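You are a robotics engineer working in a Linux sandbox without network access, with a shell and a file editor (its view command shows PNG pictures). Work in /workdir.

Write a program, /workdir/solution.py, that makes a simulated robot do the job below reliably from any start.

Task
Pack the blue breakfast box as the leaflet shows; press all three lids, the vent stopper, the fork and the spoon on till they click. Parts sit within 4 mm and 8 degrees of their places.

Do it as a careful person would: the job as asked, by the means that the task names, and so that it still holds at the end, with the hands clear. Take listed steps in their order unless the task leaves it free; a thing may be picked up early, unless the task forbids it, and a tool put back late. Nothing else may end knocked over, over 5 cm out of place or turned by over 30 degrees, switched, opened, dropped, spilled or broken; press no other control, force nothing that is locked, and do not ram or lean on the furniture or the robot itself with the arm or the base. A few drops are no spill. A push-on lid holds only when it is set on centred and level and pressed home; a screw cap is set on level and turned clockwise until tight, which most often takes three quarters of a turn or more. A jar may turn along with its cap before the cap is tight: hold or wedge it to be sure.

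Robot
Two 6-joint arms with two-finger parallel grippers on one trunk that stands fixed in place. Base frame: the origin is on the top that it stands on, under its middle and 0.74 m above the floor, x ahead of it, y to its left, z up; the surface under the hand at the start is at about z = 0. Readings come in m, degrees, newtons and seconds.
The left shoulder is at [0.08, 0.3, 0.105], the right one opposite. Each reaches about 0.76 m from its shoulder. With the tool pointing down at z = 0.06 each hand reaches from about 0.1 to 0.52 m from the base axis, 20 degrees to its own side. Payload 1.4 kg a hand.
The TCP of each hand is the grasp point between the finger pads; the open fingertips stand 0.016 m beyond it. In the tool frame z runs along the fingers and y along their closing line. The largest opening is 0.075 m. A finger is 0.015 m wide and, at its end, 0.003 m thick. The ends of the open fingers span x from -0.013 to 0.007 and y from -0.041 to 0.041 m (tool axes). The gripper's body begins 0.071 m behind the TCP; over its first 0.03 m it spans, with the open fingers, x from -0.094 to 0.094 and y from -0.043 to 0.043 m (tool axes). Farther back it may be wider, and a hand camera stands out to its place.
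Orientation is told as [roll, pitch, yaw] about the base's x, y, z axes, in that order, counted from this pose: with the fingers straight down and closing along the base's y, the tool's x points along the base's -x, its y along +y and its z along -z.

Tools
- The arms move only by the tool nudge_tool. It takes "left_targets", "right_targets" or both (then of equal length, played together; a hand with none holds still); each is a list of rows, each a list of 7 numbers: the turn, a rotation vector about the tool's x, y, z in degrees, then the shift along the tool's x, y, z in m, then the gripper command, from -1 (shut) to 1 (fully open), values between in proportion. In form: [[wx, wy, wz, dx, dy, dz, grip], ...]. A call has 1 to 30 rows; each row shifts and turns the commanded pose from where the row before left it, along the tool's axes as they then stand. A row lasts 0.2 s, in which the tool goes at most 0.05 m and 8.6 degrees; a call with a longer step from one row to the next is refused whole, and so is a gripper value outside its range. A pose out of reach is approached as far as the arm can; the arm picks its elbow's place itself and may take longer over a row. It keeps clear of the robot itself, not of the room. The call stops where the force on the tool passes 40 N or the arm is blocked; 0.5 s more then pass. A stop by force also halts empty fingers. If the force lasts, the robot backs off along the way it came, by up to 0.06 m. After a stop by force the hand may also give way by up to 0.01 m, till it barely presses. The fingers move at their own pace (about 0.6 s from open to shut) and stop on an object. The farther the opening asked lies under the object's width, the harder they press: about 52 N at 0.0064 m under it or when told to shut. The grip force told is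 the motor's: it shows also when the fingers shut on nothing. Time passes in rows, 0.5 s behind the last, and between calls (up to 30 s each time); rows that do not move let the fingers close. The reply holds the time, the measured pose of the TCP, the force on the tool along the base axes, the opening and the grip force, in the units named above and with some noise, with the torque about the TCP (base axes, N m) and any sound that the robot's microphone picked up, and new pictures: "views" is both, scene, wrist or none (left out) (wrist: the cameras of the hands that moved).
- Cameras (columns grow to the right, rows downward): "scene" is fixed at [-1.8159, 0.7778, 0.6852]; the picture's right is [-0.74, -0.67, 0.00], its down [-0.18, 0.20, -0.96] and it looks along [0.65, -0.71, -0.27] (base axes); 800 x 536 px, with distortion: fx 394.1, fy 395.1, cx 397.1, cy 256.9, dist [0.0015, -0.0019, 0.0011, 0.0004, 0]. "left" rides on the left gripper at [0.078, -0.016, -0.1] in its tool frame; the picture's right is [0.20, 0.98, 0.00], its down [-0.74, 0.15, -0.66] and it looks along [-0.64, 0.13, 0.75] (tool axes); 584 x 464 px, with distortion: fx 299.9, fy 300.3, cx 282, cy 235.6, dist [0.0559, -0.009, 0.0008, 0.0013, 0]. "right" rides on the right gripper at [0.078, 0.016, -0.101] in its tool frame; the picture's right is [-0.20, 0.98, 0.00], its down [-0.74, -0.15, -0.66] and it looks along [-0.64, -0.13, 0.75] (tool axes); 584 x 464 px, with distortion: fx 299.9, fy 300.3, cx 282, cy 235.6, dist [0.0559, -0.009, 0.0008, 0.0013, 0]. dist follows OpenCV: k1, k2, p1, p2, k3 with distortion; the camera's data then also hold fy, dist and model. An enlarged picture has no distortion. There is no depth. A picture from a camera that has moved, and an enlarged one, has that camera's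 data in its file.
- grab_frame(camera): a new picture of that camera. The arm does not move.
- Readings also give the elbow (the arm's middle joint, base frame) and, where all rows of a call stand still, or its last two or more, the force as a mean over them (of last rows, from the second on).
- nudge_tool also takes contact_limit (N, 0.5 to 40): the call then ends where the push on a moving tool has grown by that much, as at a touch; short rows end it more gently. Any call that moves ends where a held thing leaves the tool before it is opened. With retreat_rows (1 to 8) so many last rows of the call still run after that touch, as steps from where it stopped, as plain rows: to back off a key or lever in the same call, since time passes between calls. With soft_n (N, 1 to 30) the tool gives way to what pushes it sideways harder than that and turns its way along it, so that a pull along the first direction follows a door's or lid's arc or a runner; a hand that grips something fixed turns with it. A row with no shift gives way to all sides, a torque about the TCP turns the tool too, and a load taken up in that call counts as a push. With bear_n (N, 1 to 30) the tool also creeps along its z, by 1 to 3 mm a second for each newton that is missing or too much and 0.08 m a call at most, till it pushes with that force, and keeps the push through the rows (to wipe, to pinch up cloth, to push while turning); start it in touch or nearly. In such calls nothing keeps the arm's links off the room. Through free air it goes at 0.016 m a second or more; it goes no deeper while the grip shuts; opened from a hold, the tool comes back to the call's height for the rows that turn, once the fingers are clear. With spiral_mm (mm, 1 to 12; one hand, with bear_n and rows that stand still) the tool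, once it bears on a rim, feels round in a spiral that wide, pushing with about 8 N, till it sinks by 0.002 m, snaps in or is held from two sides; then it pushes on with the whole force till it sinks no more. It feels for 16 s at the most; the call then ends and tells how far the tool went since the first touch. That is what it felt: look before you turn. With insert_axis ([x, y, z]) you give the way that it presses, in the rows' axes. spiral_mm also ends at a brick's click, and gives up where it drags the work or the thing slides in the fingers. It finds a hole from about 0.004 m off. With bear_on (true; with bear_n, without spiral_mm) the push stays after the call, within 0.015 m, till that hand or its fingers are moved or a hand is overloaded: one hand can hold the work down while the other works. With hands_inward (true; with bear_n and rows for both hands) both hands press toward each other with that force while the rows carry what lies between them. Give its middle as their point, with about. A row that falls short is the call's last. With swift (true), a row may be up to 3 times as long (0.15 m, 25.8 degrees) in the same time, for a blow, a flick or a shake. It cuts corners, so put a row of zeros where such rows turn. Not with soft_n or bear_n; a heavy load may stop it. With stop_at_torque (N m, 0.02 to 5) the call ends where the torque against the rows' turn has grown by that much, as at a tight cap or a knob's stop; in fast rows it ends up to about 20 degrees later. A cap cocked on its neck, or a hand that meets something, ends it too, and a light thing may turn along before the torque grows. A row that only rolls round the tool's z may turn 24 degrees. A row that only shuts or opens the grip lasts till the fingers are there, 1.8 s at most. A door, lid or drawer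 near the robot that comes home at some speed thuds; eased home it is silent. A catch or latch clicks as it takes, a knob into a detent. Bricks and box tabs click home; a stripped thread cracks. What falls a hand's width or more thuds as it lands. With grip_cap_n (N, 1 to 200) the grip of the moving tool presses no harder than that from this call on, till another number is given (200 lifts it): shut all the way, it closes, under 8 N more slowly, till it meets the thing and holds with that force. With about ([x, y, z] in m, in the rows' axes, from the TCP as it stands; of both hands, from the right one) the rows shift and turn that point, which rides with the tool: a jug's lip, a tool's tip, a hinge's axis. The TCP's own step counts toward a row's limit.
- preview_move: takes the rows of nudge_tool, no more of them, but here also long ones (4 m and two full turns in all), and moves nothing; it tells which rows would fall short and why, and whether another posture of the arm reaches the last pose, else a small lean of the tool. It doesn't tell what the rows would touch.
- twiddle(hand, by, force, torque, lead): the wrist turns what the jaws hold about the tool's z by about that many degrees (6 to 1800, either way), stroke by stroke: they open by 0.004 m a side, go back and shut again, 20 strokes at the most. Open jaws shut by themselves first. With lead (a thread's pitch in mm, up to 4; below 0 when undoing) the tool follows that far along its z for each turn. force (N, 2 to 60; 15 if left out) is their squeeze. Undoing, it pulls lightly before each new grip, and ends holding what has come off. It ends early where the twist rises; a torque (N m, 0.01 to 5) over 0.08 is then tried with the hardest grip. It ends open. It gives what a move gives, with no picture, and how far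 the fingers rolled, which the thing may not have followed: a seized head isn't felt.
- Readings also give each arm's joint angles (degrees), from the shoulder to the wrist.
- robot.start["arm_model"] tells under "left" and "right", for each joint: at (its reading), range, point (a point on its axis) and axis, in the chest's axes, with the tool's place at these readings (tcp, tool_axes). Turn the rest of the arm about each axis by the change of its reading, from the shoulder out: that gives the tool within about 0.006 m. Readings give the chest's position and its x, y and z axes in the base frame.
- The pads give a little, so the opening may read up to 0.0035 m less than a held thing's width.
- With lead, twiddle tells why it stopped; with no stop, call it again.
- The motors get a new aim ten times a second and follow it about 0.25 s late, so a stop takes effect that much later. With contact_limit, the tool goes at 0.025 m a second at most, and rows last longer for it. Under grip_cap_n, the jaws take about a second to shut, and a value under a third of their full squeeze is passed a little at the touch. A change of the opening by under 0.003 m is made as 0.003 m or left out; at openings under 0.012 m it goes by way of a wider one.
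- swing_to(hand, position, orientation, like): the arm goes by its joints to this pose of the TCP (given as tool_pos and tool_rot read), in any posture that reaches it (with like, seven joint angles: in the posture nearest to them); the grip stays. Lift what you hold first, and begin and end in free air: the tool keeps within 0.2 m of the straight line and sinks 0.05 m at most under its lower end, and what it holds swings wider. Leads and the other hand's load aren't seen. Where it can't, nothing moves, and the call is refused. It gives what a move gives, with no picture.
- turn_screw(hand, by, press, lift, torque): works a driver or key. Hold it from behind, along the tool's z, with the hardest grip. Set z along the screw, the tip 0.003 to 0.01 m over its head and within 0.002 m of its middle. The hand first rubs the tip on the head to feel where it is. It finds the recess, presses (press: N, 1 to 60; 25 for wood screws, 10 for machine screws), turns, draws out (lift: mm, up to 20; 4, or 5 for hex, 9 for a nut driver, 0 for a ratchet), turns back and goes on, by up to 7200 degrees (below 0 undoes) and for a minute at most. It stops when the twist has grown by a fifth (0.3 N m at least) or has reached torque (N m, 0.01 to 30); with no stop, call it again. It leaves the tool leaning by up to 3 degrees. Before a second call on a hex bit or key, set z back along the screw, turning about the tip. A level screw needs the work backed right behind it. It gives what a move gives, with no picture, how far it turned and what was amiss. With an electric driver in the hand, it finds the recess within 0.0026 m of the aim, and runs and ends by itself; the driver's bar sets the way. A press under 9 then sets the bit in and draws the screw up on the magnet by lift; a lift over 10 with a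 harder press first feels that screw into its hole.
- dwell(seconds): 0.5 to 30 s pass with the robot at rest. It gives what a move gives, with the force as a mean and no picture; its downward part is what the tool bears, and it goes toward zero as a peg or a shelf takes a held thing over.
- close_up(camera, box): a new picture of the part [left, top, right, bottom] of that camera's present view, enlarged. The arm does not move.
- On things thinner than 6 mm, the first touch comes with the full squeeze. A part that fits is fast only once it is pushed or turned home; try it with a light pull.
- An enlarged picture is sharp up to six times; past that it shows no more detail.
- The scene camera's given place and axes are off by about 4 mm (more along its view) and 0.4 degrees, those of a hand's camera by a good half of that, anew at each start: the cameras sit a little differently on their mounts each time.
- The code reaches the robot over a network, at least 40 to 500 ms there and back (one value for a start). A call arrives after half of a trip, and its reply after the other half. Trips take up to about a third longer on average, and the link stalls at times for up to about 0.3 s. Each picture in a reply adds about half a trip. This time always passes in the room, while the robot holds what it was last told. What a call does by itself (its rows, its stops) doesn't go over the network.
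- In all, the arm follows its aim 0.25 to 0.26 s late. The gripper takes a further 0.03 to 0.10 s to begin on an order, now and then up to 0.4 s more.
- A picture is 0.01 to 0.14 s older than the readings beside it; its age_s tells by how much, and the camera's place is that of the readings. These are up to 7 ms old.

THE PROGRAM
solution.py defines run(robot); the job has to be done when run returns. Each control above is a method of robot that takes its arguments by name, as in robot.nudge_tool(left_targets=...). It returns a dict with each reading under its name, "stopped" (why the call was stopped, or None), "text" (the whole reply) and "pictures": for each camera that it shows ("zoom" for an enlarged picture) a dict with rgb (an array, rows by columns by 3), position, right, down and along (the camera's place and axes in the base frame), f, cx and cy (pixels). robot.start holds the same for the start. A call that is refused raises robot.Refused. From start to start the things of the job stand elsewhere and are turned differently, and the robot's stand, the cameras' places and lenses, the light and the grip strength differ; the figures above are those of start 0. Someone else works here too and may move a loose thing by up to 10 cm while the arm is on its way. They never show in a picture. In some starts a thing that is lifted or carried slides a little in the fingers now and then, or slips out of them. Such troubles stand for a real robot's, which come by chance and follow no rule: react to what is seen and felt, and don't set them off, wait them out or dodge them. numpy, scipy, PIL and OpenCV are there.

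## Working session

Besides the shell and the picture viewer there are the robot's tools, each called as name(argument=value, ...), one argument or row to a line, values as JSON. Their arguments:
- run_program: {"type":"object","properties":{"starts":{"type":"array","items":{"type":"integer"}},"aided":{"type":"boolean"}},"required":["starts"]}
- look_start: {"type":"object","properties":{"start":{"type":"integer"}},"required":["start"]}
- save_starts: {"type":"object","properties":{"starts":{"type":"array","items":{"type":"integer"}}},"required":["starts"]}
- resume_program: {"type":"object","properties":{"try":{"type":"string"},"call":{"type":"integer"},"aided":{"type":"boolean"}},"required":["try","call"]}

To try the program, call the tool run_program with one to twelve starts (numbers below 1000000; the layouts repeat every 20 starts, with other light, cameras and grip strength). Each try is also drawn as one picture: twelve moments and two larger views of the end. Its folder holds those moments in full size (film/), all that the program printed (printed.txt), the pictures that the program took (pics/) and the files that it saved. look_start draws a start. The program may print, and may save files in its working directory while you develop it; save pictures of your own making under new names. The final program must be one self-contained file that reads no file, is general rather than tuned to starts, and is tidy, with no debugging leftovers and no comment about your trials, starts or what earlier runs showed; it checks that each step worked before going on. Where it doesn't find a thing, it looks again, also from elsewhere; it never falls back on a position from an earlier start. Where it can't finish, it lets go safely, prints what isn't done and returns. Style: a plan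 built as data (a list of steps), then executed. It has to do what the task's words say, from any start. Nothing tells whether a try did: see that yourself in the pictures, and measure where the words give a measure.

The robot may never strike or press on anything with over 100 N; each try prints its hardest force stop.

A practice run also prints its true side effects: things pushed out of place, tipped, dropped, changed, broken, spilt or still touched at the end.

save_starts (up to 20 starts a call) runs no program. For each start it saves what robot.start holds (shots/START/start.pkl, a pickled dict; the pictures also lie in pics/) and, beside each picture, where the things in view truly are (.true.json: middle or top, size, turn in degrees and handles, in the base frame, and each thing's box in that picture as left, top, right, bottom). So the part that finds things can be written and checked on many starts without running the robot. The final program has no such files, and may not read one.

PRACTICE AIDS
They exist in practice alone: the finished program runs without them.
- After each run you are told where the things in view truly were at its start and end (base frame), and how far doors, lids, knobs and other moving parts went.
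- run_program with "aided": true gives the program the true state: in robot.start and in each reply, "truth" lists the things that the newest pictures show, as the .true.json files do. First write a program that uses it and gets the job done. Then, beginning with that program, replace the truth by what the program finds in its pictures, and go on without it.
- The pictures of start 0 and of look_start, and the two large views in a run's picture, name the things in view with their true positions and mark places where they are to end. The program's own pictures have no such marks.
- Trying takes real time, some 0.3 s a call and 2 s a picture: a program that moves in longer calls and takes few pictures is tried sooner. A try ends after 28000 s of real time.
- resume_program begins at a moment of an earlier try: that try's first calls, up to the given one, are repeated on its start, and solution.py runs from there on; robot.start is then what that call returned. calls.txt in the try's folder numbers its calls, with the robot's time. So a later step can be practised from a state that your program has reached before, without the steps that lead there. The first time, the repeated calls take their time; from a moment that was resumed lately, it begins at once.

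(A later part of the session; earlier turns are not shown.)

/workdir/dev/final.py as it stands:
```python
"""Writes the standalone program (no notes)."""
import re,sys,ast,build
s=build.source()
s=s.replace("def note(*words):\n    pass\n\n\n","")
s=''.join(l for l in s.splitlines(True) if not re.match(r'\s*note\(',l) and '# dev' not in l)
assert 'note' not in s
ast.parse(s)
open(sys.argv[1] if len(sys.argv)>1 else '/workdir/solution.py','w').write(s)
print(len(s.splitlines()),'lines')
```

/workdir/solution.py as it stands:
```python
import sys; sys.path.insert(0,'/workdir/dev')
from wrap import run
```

```bash
cd /workdir; cat src/g_world.py; cat src/i_holds.py
```

```text
# ------------------------------------------------------------- finding things

CELL = 3 * MM
CORNER, CELLS = np.array([-0.09, -0.75]), (270, 500)
FLOORS = np.array([0, 10]) * MM
CLUTTER = 50 * MM


@dataclass(eq=False)
class Thing:
    name: str
    kind: Kind
    colour: str
    pose: np.ndarray = None
    parent: 'Thing' = None
    seat: np.ndarray = None
    lost: bool = False
    doubtful: bool = True

    @property
    def root(self):
        return self.parent.root if self.parent else self

    @property
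    def base(self):
        """The large thing that this is, or that it sits in."""
        return self if self.kind.shape.radius > 0.1 else self.parent.base

    @property
    def middle(self):
        return apply(self.pose, self.kind.shape.middle)[0]

    def join(self, parent, seat):
        """Makes it a part of the parent; its seat is kept in the frame of the large thing that this sits in."""
        self.parent, self.seat = parent, seat if parent is parent.base else parent.seat @ seat


def plan_map(views, colour, z, screens=()):
    """How well the views agree that the colour is at height z, for each cell of the table."""
    total, weights = np.zeros((2, *CELLS[::-1]), np.float32)
    rows, columns = np.ogrid[:CELLS[1], :CELLS[0]]
    for view in views:
        to_rays = inverse(view.camera)[:3] @ [[CELL, 0, CORNER[0]], [0, CELL, CORNER[1]], [0, 0, z], [0, 0, 1]]
        to_pixels = np.array([[view.f, 0, view.centre[0]], [0, view.f, view.centre[1]], [0, 0, 1]]) @ to_rays
        free = np.ones(view.size[::-1], np.float32)
        for shape, T in view.hand() + list(screens):
            for solid in shape.solids:
                cv2.fillConvexPoly(free, cv2.convexHull(view.pixels(apply(T, solid)).astype(np.int32)), 0)
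        like, free = (cv2.warpPerspective(image, to_pixels, CELLS, flags=cv2.INTER_LINEAR | cv2.WARP_INVERSE_MAP)
                      for image in (cv2.blur(view.mask(colour), (3, 3)), cv2.erode(free, np.ones((7, 7)))))
        depth = to_rays[2, 0] * columns + to_rays[2, 1] * rows + to_rays[2, 2]
        away = np.hypot(columns * CELL + CORNER[0] - view.eye[0], rows * CELL + CORNER[1] - view.eye[1])
        weight = free * (depth > 0.02) / (1 + (away / 0.3) ** 4)
        total += like * weight
        weights += weight
    return total / (weights + 0.05)


def footprint(shape, T, corner=CORNER, size=CELLS):
    """The cells that a shape covers."""
    image = np.zeros(size[::-1], np.float32)
    for solid in [shape.corners] if shape is BOX else shape.solids:
        outline = np.round((apply(T, solid)[:, :2] - corner) / CELL * 16).astype(np.int32)
        cv2.fillConvexPoly(image, cv2.convexHull(outline), 1, shift=4)
    return image


def cells(points):
    """The rows and columns of the cells under the points."""
    index = ((points[..., :2] - CORNER) / CELL).astype(int).clip(0, np.array(CELLS) - 1)
    return index[..., 1], index[..., 0]


def headroom(relief, points):
    """For each set of points, its least height over the relief."""
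    return (points[..., 2] - relief[cells(points)]).min(-1)


def seeds(votes, shape, rest, period, count):
    """The poses at which the shape's footprint fits the votes best."""
    size = int(shape.radius / CELL) + 7
    yaws = np.linspace(-period / 2, period / 2, int(period * shape.radius / (8 * MM)) + 1, endpoint=False)
    best, best_yaw = np.zeros((2, *votes.shape), np.float32)
    for yaw in yaws:
        inside = footprint(shape, spin(2, yaw) @ rest, -size * CELL, (2 * size + 1,) * 2)
        around = cv2.dilate(inside, np.ones((9, 9))) - cv2.dilate(inside, np.ones((3, 3)))
        score = cv2.filter2D(votes, -1, inside / inside.sum() - 0.7 * around / around.sum(), borderType=cv2.BORDER_CONSTANT)
        best_yaw[score > best] = yaw
        best = np.maximum(best, score)
    found, top = [], best.max()
    while len(found) < count and best.max() > max(0.15, top / 2):
        row, column = np.unravel_index(best.argmax(), best.shape)
        found.append(shift(*CORNER + CELL * np.array([column, row])) @ spin(2, best_yaw[row, column]) @ rest)
        cv2.circle(best, (int(column), int(row)), max(size // 2, 8), 0, -1)
    return found


def nearest(views, point, count=5):
    """The views that show the point from closest by."""
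    shown = [v for v in views if v.shows(point[None], [(PALM, v.tool)])[0] and norm(v.eye - point) < 0.55]
    return sorted(shown, key=lambda v: norm(v.eye - point) / v.f)[:count]


def contrast(views, marks, T, screens):
    """How much the pairs of marks differ in lightness."""
    total = 0
    for view, pairs in product(views, marks):
        points = apply(T, pairs)
        shown = view.shows(points.reshape(-1, 3), view.hand() + screens, -0.5 * MM).reshape(-1, 2).all(1)
        light = np.log(view.sample(view.rgb, points).sum(2, dtype=float) + 30)
        total += abs(shown @ (light[:, 0] - light[:, 1])) * view.f / norm(view.eye - points[0, 0])
    return total


def merit(guess, demand=0.7):
    """A match counts for less where little of the shape was seen."""
    return guess.match * guess.seen / (guess.seen + demand * guess.shape.radius)


class World:
    """The things on the table and where they are thought to be."""

    def __init__(self, things):
        self.things = {name: Thing(name, KINDS[kind], colour) for name, kind, colour in things}
        self.fixtures = []
        self.table, self.bare, self.clutter = np.zeros((3, *CELLS[::-1]), np.float32)

    def __getitem__(self, name):
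        return self.things[name]

    def shapes(self, *without):
        return self.fixtures + [(t.kind.shape, t.pose) for t in self.things.values() if t.pose is not None and t not in without]

    def family(self, thing):
        """The thing and all that is packed together with it."""
        return [other for other in self.things.values() if other.root is thing.root]

    def move(self, thing, T):
        """Gives a thing a new pose and carries its family along."""
        for other in self.family(thing):
            if other is not thing:
                other.pose = T @ inverse(thing.pose) @ other.pose
        thing.pose = T

    def over_box(self, point, margin=15 * MM):
        box = self['box'].pose
        return box is not None and (np.abs(apply(inverse(box), point)[0]) < BOX.high + [margin, margin, 0.1]).all()

    def tint(self, thing, T):
        """The colour to look for at the pose T; the box's light takes the yellow out of toast."""
        return 'warm' if thing.colour == 'toast' and self.over_box(T[:3, 3]) else thing.colour

    def screens(self, *without):
        return [(shape, T) for shape, T in self.shapes(*without) if shape not in (BOARD, FOOT, HOLDER, RAIL)]

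    def boards(self):
        return sum((footprint(*item) for item in self.shapes() if item[0] is BOARD), np.zeros_like(self.table)) > 0

    def survey(self, views):
        """Maps the table and looks for all things that have not been found."""
        self.bare = cv2.morphologyEx((plan_map(views, 'wood', 0) > 0.7).astype(np.uint8), cv2.MORPH_OPEN, np.ones((9, 9)))
        self.table = cv2.fillConvexPoly(np.zeros_like(self.table), cv2.convexHull(cv2.findNonZero(self.bare)), 1)
        self.table = cv2.erode(self.table, np.ones((11, 11)))
        for large, small in ((1, 0.25), (0.25, 0.1), (0.1, 0.04), (0.04, 0)):
            self.search([t for t in self.things.values() if t.pose is None and large > t.kind.shape.radius > small], views)
        for thing in self.things.values():
            thing.lost = thing.pose is None and thing.kind.shape not in (BOARD, LEAFLET)
            self.fixtures += [(shape, thing.pose @ T) for shape, T in thing.kind.stands if not thing.lost]
        unknown = self.table * (1 - self.bare) * (sum(footprint(*item) for item in self.shapes()) == 0)
        self.clutter = cv2.dilate(cv2.morphologyEx(unknown, cv2.MORPH_OPEN, np.ones((15, 15))), np.ones((9, 9)))

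    def search(self, things, views, refuted=()):
        """Looks all over the views, except at the refuted points, for the things; gives those that were found."""
        lost = [other for thing in things for other in self.family(thing)]
        tried = {key: [g for g in self.candidates(thing, views, lost)
                       if merit(g, 4) > 0.2 and all(norm(g.middle - point) > 15 * MM for point in refuted)]
                 for key, thing in {(t.kind, t.colour): t for t in things}.items()}
        found = []
        for colour in sorted({t.colour for t in things}):
            rivals = [t for t in things if t.colour == colour]
            choices = [{t: g for t, g in zip(rivals, guesses) if g} for guesses in product(*(tried[t.kind, colour] + [None] for t in rivals))]
            choices = [c for c in choices if not any(a.covers(b.middle) or b.covers(a.middle) for a, b in combinations(c.values(), 2))]
            for thing, guess in max(choices, key=lambda c: sum(merit(g, 4) for g in c.values())).items():
                self.move(thing, self.way_round(thing, guess.pose, views))
                found.append(thing)
        for thing in found:
            guess = self.measure(thing, views, thing.pose, 3 * MM, self.family(thing))
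            guess = guess if thing.parent else self.settle(thing, views, guess)
            self.move(thing, guess.pose)
            thing.doubtful = bool(thing.kind.grips[UPRIGHT]) and (guess.match < thing.kind.sure or lean_of(thing.pose) > 30 * DEG)
            note('search', thing.name, thing.pose[:3, 3] * 1000, lean_of(thing.pose) / DEG, guess)
        return found

    def way_round(self, thing, T, views):
        """T or T half a turn round, whichever the thing's marks speak for."""
        ways = [T, T @ spin(2, HALF)] if thing.kind.marks else [T]
        if len(self.family(thing)) > 1:
            return max(ways, key=lambda T: T[:3, 0] @ thing.pose[:3, 0])
        near = nearest(views, apply(T, thing.kind.shape.middle)[0], 8)
        return max(ways, key=lambda T: contrast(near, thing.kind.marks, T, []))

    def candidates(self, thing, views, lost):
        kind = thing.kind
        floor = thing.pose[2, 3] if thing.parent else kind.floor * MM
        prints = [(shape, T) for shape, T in self.shapes(*lost) if shape is LEAFLET]
        votes = plan_map(views, 'ridge' if kind.reach < 5 else thing.colour, floor + kind.level * MM, prints) * self.table
        if kind.stands and not thing.lost:
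            votes *= self.boards()
        for other in self.things.values():
            if other not in lost and other.pose is not None and other.kind.shape is not BOARD:
                if other.colour == thing.colour or other.kind.shape is LEAFLET:
                    votes *= 1 - cv2.dilate(footprint(other.kind.shape, other.pose), np.ones((5, 5)))
        return [self.measure(thing, views, shift(z=floor) @ T, kind.reach * MM, lost)
                for T in seeds(votes, kind.shape, np.eye(4), HALF if kind.marks else kind.period, 6)]

    def measure(self, thing, views, T, reach, without):
        """Fits a thing to the views, beginning at the pose T."""
        kind = thing.kind
        guess = Guess(kind.shape, self.tint(thing, T), T, doubt(kind.lean, 10, 20, 1 + min(kind.lean * 2, 5)))
        return self.fitted(guess, views, reach, without)

    def fitted(self, guess, views, reach, without):
        """Fits a guess to the nearest views, of which those that were not calibrated may give a little."""
        near = [copy(view) for view in (views if guess.shape.radius > 0.2 else nearest(views, guess.middle))]
        fit(near, [guess], self.screens(*without), reach, [view for view in near if not view.calibrated])
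        return guess

    def orient(self, thing, views):
        """Fits a thing to close views in each way that it may lie; gives the best fit."""
        kind = thing.kind
        starts = [thing.pose] + [shift(*thing.middle) @ spin(2, yaw) @ pose(rest[:3, :3]) @ shift(*-kind.shape.middle)
                                 for rest in kind.rests for yaw in np.arange(0, kind.period_at(rest) or 0.1, 45 * DEG)]
        guesses = [self.measure(thing, views, T, kind.reach * MM, [thing]) for T in starts[:1 if kind.period else None]]
        guesses = [max(same, key=merit) for rest in range(len(kind.rests))
                   if (same := [g for g in guesses if kind.rest_of(g.pose) == rest])]
        guesses = [self.settle(thing, views, self.measure(thing, views, g.pose, 3 * MM, [thing])) for g in guesses]
        note('orient', thing.name, *[w for g in guesses for w in (lean_of(g.pose) / DEG, g)])
        return max(guesses, key=lambda g: g.seen * (g.match - 0.4) * (1.1 if kind.rest_of(g.pose) == 0 else 1))

    def settle(self, thing, views, guess):
        """The guess laid flat on the nearest floor, if that fits the views about as well."""
        kind, shape = thing.kind, thing.kind.shape
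        rest = kind.rests[kind.rest_of(guess.pose)]
        axis = 0 if abs(rest[2, 2]) > 0.5 else 2
        T = spin(2, yaw_of(guess.pose[:, axis:]) - yaw_of(rest[:, axis:])) @ rest
        offset = guess.middle - apply(T, shape.middle)[0]
        boxed = shape.radius < 0.1 and self.over_box(guess.middle, 0)
        floors = self['box'].pose[2:3, 3] + 4 * MM if boxed else np.r_[FLOORS, [kind.floor * MM] * bool(kind.stands)]
        likely = FLOORS[int(self.boards()[cells(guess.middle)])]
        offset[2] = floors[np.argmin(np.abs(floors - offset[2]) - 5 * MM * (floors == likely))]
        flat = self.fitted(Guess(shape, guess.colour, shift(*offset) @ T, doubt(0.05, 5, 5, 0.3)), views, 5 * MM, [thing])
        return flat if flat.match > guess.match - 0.04 and shape.radius < 0.2 else guess

    def relief(self, thing):
        """The height of what stands on each cell of the table, but for the thing."""
        known = [footprint(shape, T) * apply(T, shape.corners)[:, 2].max() for shape, T in self.shapes(thing)]
        return np.max(known + [self.clutter * CLUTTER], axis=0)

    def spots(self, thing, rest):
        """Poses in which a thing could be laid on a free, flat piece of the table or a board."""
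        shape, size = thing.kind.shape, int(thing.kind.shape.radius / CELL) + 8
        boards = self.boards()
        free = sum(footprint(*item) for item in self.shapes(thing) if item[0] is not BOARD) == 0
        found = []
        for T in spin(2, np.arange(0, thing.kind.period_at(rest) or 0.1, 30 * DEG)) @ rest:
            room = cv2.dilate(footprint(shape, T, -size * CELL, (2 * size + 1,) * 2), np.ones((9, 9))).astype(np.uint8)
            for floor, flat in zip(FLOORS, (~boards & (self.bare > 0), boards)):
                fits = cv2.erode((flat & free).astype(np.uint8), room)[::8, ::8]
                found += [shift(*CORNER + 8 * CELL * cell, floor) @ T for cell in np.argwhere(fits.T)]
        return np.array(found).reshape(-1, 4, 4)


# ---------------------------------------------------------- choosing a hold

PITCHES = np.radians([0, -10, 10, -20, 20, -30, 30, -40, 40, -45, 45, -50, 50])
ROUND = np.arange(24) * 15 * DEG
HOVER, PLAY = 60 * MM, 3 * MM
RELAY = 1.5
OUTLINE = np.vstack([PALM.skin(40 * MM), BRACKET.corners[:8]])


@dataclass
class Carry:
    """How an arm takes a part somewhere: the part's pose before, the tool's pose on the part, and the part's pose after."""
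    cost: float
    arm: Arm
    start: np.ndarray
    hold: np.ndarray
    width: float
    seat: np.ndarray
    relay: bool


@cache
def holds(kind, tipped):
    """The poses of the tool on a part, with the width and the cost of each."""
    found = []
    for rest, grips in list(zip(kind.rests, kind.grips.values()))[:None if tipped else 1]:
        for (rank, (tip, line, width)), flip, pitch, roll in product(enumerate(grips), (0, HALF), PITCHES, np.radians(kind.rolls)):
            low_corner = shift(np.clip(pitch / (20 * DEG), -1, 1) * 4 * MM, 0, -16 * MM)
            tips = shift(*np.array(tip) * MM) @ shift(z=-abs(np.sin(roll)) * width * MM / 2) @ spin(2, line * DEG + flip)
            found.append((inverse(rest) @ tips @ DOWN @ spin(0, roll) @ spin(1, pitch) @ low_corner,
                          (width + 25 * abs(roll)) * MM, 0.1 * (rank > 0) + abs(roll) / (4 * DEG)))
    return [np.array(column) for column in zip(*found)]


def alike(kind, T):
    """The poses that are as good as T."""
    return T @ spin(2, np.arange(0, WHOLE - 0.01, kind.period) if kind.period else ROUND)


def berth(arm, tools):
    """How far the palm is from the nearer shoulder, and from the pole."""
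    palm = (inverse(arm.model.foot) @ tools)[..., :3, :] @ [-0.023, 0, -0.068, 1]
    aside = norm(np.abs(palm[..., :2]) - np.abs(arm.model.chain.base[:2]))
    return np.hypot(aside, (palm[..., 2] - 0.075).clip(0)), norm(palm[..., :2])


def reach_cost(arm, tools, rise):
    """The cost of coming down on each tool pose from rise above; inf where the joints can't."""
    cost = np.full(tools.shape[:-2], np.inf)
    steep = (tools[..., 2, 2] < -0.57) & (np.abs(tools[..., 2, 1]) < 0.45)
    tools = tools[steep]
    low, high, hover = (arm.margin(arm.model.joints(shift(z=z) @ tools)) for z in (0, rise, HOVER))
    margin, (shoulder, pole) = np.minimum(low, high), berth(arm, tools)
    awkward = ((np.arccos(np.clip(-tools[:, 2, 2], -1, 1)) / (25 * DEG)) ** 2 + 0.6 * ramp(tools[:, 2, 0], 0, -0.5)
               + 2 * ramp(margin, 12 * DEG, 0) ** 2 + (hover < 3 * DEG)
               + 3 * ramp(shoulder, 0.18, 0.135) ** 2 + 2 * ramp(pole, 0.16, 0.13))
    cost[steep] = np.where((margin > 3 * DEG) & (shoulder > 0.12), awkward, np.inf)
    return cost


def strain(arm, tools, openings, rise, shapes):
    """The cost of reaching each tool pose, and of the little room that the hand has there."""
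    flat, openings = tools.reshape(-1, 4, 4), np.broadcast_to(openings, tools.shape[:-2]).ravel()
    _, first, back = np.unique(flat.reshape(-1, 16).round(4) + 0.0, axis=0, return_index=True, return_inverse=True)
    cost = reach_cost(arm, flat[first], rise)
    able = np.flatnonzero(np.isfinite(cost))
    for some in np.array_split(able, len(able) // 40 + 1) if len(able) else ():
        room = gaps(arm.skin(arm.model.joints(flat[first[some]]), openings[first[some]]), shapes, 8 * MM)
        cost[some] += np.where(room > 0, 3 * ramp(room, 4 * MM, 0) ** 2 + 0.4 * ramp(room, 8 * MM, 4 * MM), np.inf)
    return cost[back].reshape(tools.shape[:-2])


@dataclass
class Site:
    """A place of a part, given by its alike poses, and the cost of each hold there: by arm, pose and hold."""
    ways: np.ndarray
    costs: np.ndarray

    @property
    def least(self):
        return self.costs.min(1)


class Planner:
    """Finds the best next carry of a part: to one of its goals, or else to a spot on the way there.

    A spot serves to change the arm or the hold, or to stand up a part that lies on its side.
    """

    def __init__(self, world, arms, thing, goals, rise):
        self.world, self.arms, self.thing = world, arms, thing
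        self.tipped = thing.kind.rest_of(thing.pose) > 0
        self.holds, self.widths, self.ranks = holds(thing.kind, self.tipped)
        self.holder = next((arm for arm in arms if arm.held), None)
        if self.holder:
            self.holds = np.vstack([self.holds, [inverse(self.holder.in_hand)]])
            self.widths, self.ranks = np.r_[self.widths, self.holder.gripped], np.r_[self.ranks, 0]
        self.start = self.in_hand() if self.holder else self.at_rest()
        self.goal = self.site(goals, (-0.75 if thing.kind.shut else 0.5) * MM, rise, world.shapes(thing))
        upward = (goals[:, None] @ self.holds)[..., 2, :3]
        self.goal.costs += np.where(upward[..., 0] < -0.55, np.inf, 3 * ramp(upward[..., 2], -0.82, -0.7))

    def site(self, ways, play, rise, shapes, extra=0.0):
        tools = ways[:, None] @ self.holds
        extra += self.ranks + 4 * (headroom(self.world.clutter * CLUTTER, apply(tools, OUTLINE)) < 0)
        return Site(ways, np.array([strain(arm, tools, self.widths + 2 * play, rise, shapes) + extra for arm in self.arms]))

    def in_hand(self):
        costs = np.full((len(self.arms), 1, len(self.holds)), np.inf)
        costs[self.arms.index(self.holder), 0, -1] = 0
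        return Site(self.thing.pose[None], costs)

    def at_rest(self):
        thing, world = self.thing, self.world
        site = self.site(alike(thing.kind, thing.pose), *((MM, HOVER) if world.over_box(thing.middle, 0) else (PLAY, HOVER / 2)), world.shapes())
        jaws = np.array([(x, y, z) for x in (-5 * MM, 5 * MM) for y in np.linspace(-0.5, 0.5, 25) for z in (0, 15 * MM)])
        jaws = apply(site.ways[:, None] @ self.holds, jaws * np.array([(1, width, 1) for width in self.widths])[:, None])
        caught = gaps(np.concatenate(jaws), world.screens(thing, thing.parent), 1 * MM, table=False) < 0
        site.costs[:, caught.reshape(jaws.shape[:2])] = np.inf
        return site

    def avoid(self, carry):
        """Makes picks like that of a failed carry cost more."""
        apart = inverse(carry.start @ carry.hold) @ self.start.ways[:, None] @ self.holds
        angles = np.arccos(np.clip((np.trace(apart, axis1=2, axis2=3) - 2) / 2, -1, 1))
        self.start.costs[self.arms.index(carry.arm)] += 2.5 * ramp(angles, 90 * DEG, 0) * (norm(apart[..., :3, 3]) < 0.05)

    def spread(self, first, spots):
        """The cost of getting to each spot, by way of others, from a site; both are given by the costs of their holds."""
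        held = first
        for _ in range(1 + 2 * self.tipped):
            there = (spots + held).min((1, 2)) + RELAY
            held = np.minimum(first, (spots + there[:, None, None]).min(0))
        return there

    def detour(self, T):
        """The cost of how far a spot lies out of the way."""
        start, goal, spot = self.thing.pose[:2, 3], self.goal.ways[0, :2, 3], T[..., :2, 3]
        return norm(spot - start) + norm(spot - goal) - norm(goal - start)

    def spots(self):
        """The most promising sites for setting the part down."""
        thing, kind, relief = self.thing, self.thing.kind, self.world.relief(self.thing)
        poses, rough = [], []
        for rest in range(len(kind.rests) if self.tipped and not kind.period else 1):
            free = self.world.spots(thing, kind.rests[rest])
            free = free[np.argsort(norm(free[:, :2, 3] - self.goal.ways[0, :2, 3]))[:600 + 1200 * self.tipped]]
            poses.append(free[np.random.default_rng(0).permutation(len(free))[:150]])
            tools = np.array([alike(kind, T)[::1 if kind.period else 2] for T in poses[-1]])[:, :, None] @ self.holds
            tools[tools[..., 2, 2] < 0] *= (headroom(relief, apply(tools[tools[..., 2, 2] < 0], OUTLINE)) > 2 * MM)[:, None, None]
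            extra = self.ranks + self.detour(poses[-1])[:, None]
            rough.append(np.stack([reach_cost(arm, tools, HOVER).min(1) + extra for arm in self.arms], axis=1))
        through = sum(self.spread(end.least, np.vstack(rough)) for end in (self.start, self.goal))
        chosen = [some[i] for some, costs in zip(poses, np.split(through, np.cumsum([len(p) for p in poses])))
                  for i in np.argsort(costs)[:6] if np.isfinite(costs[i])]
        return [self.site(alike(kind, T), PLAY, HOVER, self.world.shapes(thing), self.detour(T)) for T in chosen]

    def choose(self, allows, direct=True):
        """The best carry whose two ends the robot allows, if there is one."""
        ends, spots = [self.goal] * direct, None
        while True:
            handy = (self.start.least + self.goal.least).min() < self.start.least.min() + self.goal.least.min() + 2 * RELAY
            if spots is None and not (direct and handy) and not self.thing.parent and self.thing.kind.stable:
                spots = self.spots()
                ends += spots
            if not ends:
                return None
            onward = np.r_[[0] * direct, self.spread(self.goal.least, np.array([s.least for s in spots])) if spots else []]
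            totals = np.array([self.start.least + end.least + cost for end, cost in zip(ends, onward)])
            if not np.isfinite(totals.min()):
                return None
            end, arm, hold = np.unravel_index(totals.argmin(), totals.shape)
            poses = []
            for site in (self.start, ends[end]):
                way = site.costs[arm, :, hold].argmin()
                tool = site.ways[way] @ self.holds[hold]
                if not (site is self.start and self.holder or allows(self.arms[arm], tool)):
                    site.costs[arm][np.abs(site.ways[:, None] @ self.holds - tool).max((2, 3)) < 0.1] = np.inf
                    break
                poses.append(site.ways[way])
            else:
                return Carry(totals.min(), self.arms[arm], poses[0], self.holds[hold], self.widths[hold], poses[1], ends[end] is not self.goal)
```

```bash
cd /workdir; ./py final.py; head -30 solution.py
```

```text
1984 lines
"""Pack the breakfast box as its leaflet shows.

Each arm first looks over the table and calibrates itself on the grain of the
wood. Parts are found by colour and measured by fitting their outlines. PLAN,
at the end of the file, lists the steps; each is checked by sight and repeated
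if its part is not in place. Lengths are in m and angles in rad, except in the
shape tables, which are in mm.
"""
import re
from copy import copy
from dataclasses import dataclass, field, replace
from functools import cache, cached_property
from itertools import combinations, product

import cv2
import numpy as np
from scipy.ndimage import gaussian_filter1d
from scipy.optimize import least_squares
from scipy.spatial import ConvexHull
from scipy.spatial.distance import cdist
from scipy.spatial.transform import Rotation

MM = 0.001
DEG = np.pi / 180
UP = np.array([0.0, 0.0, 1.0])


class Setback(Exception):
    """An attempt went wrong; the step may be tried again."""
```

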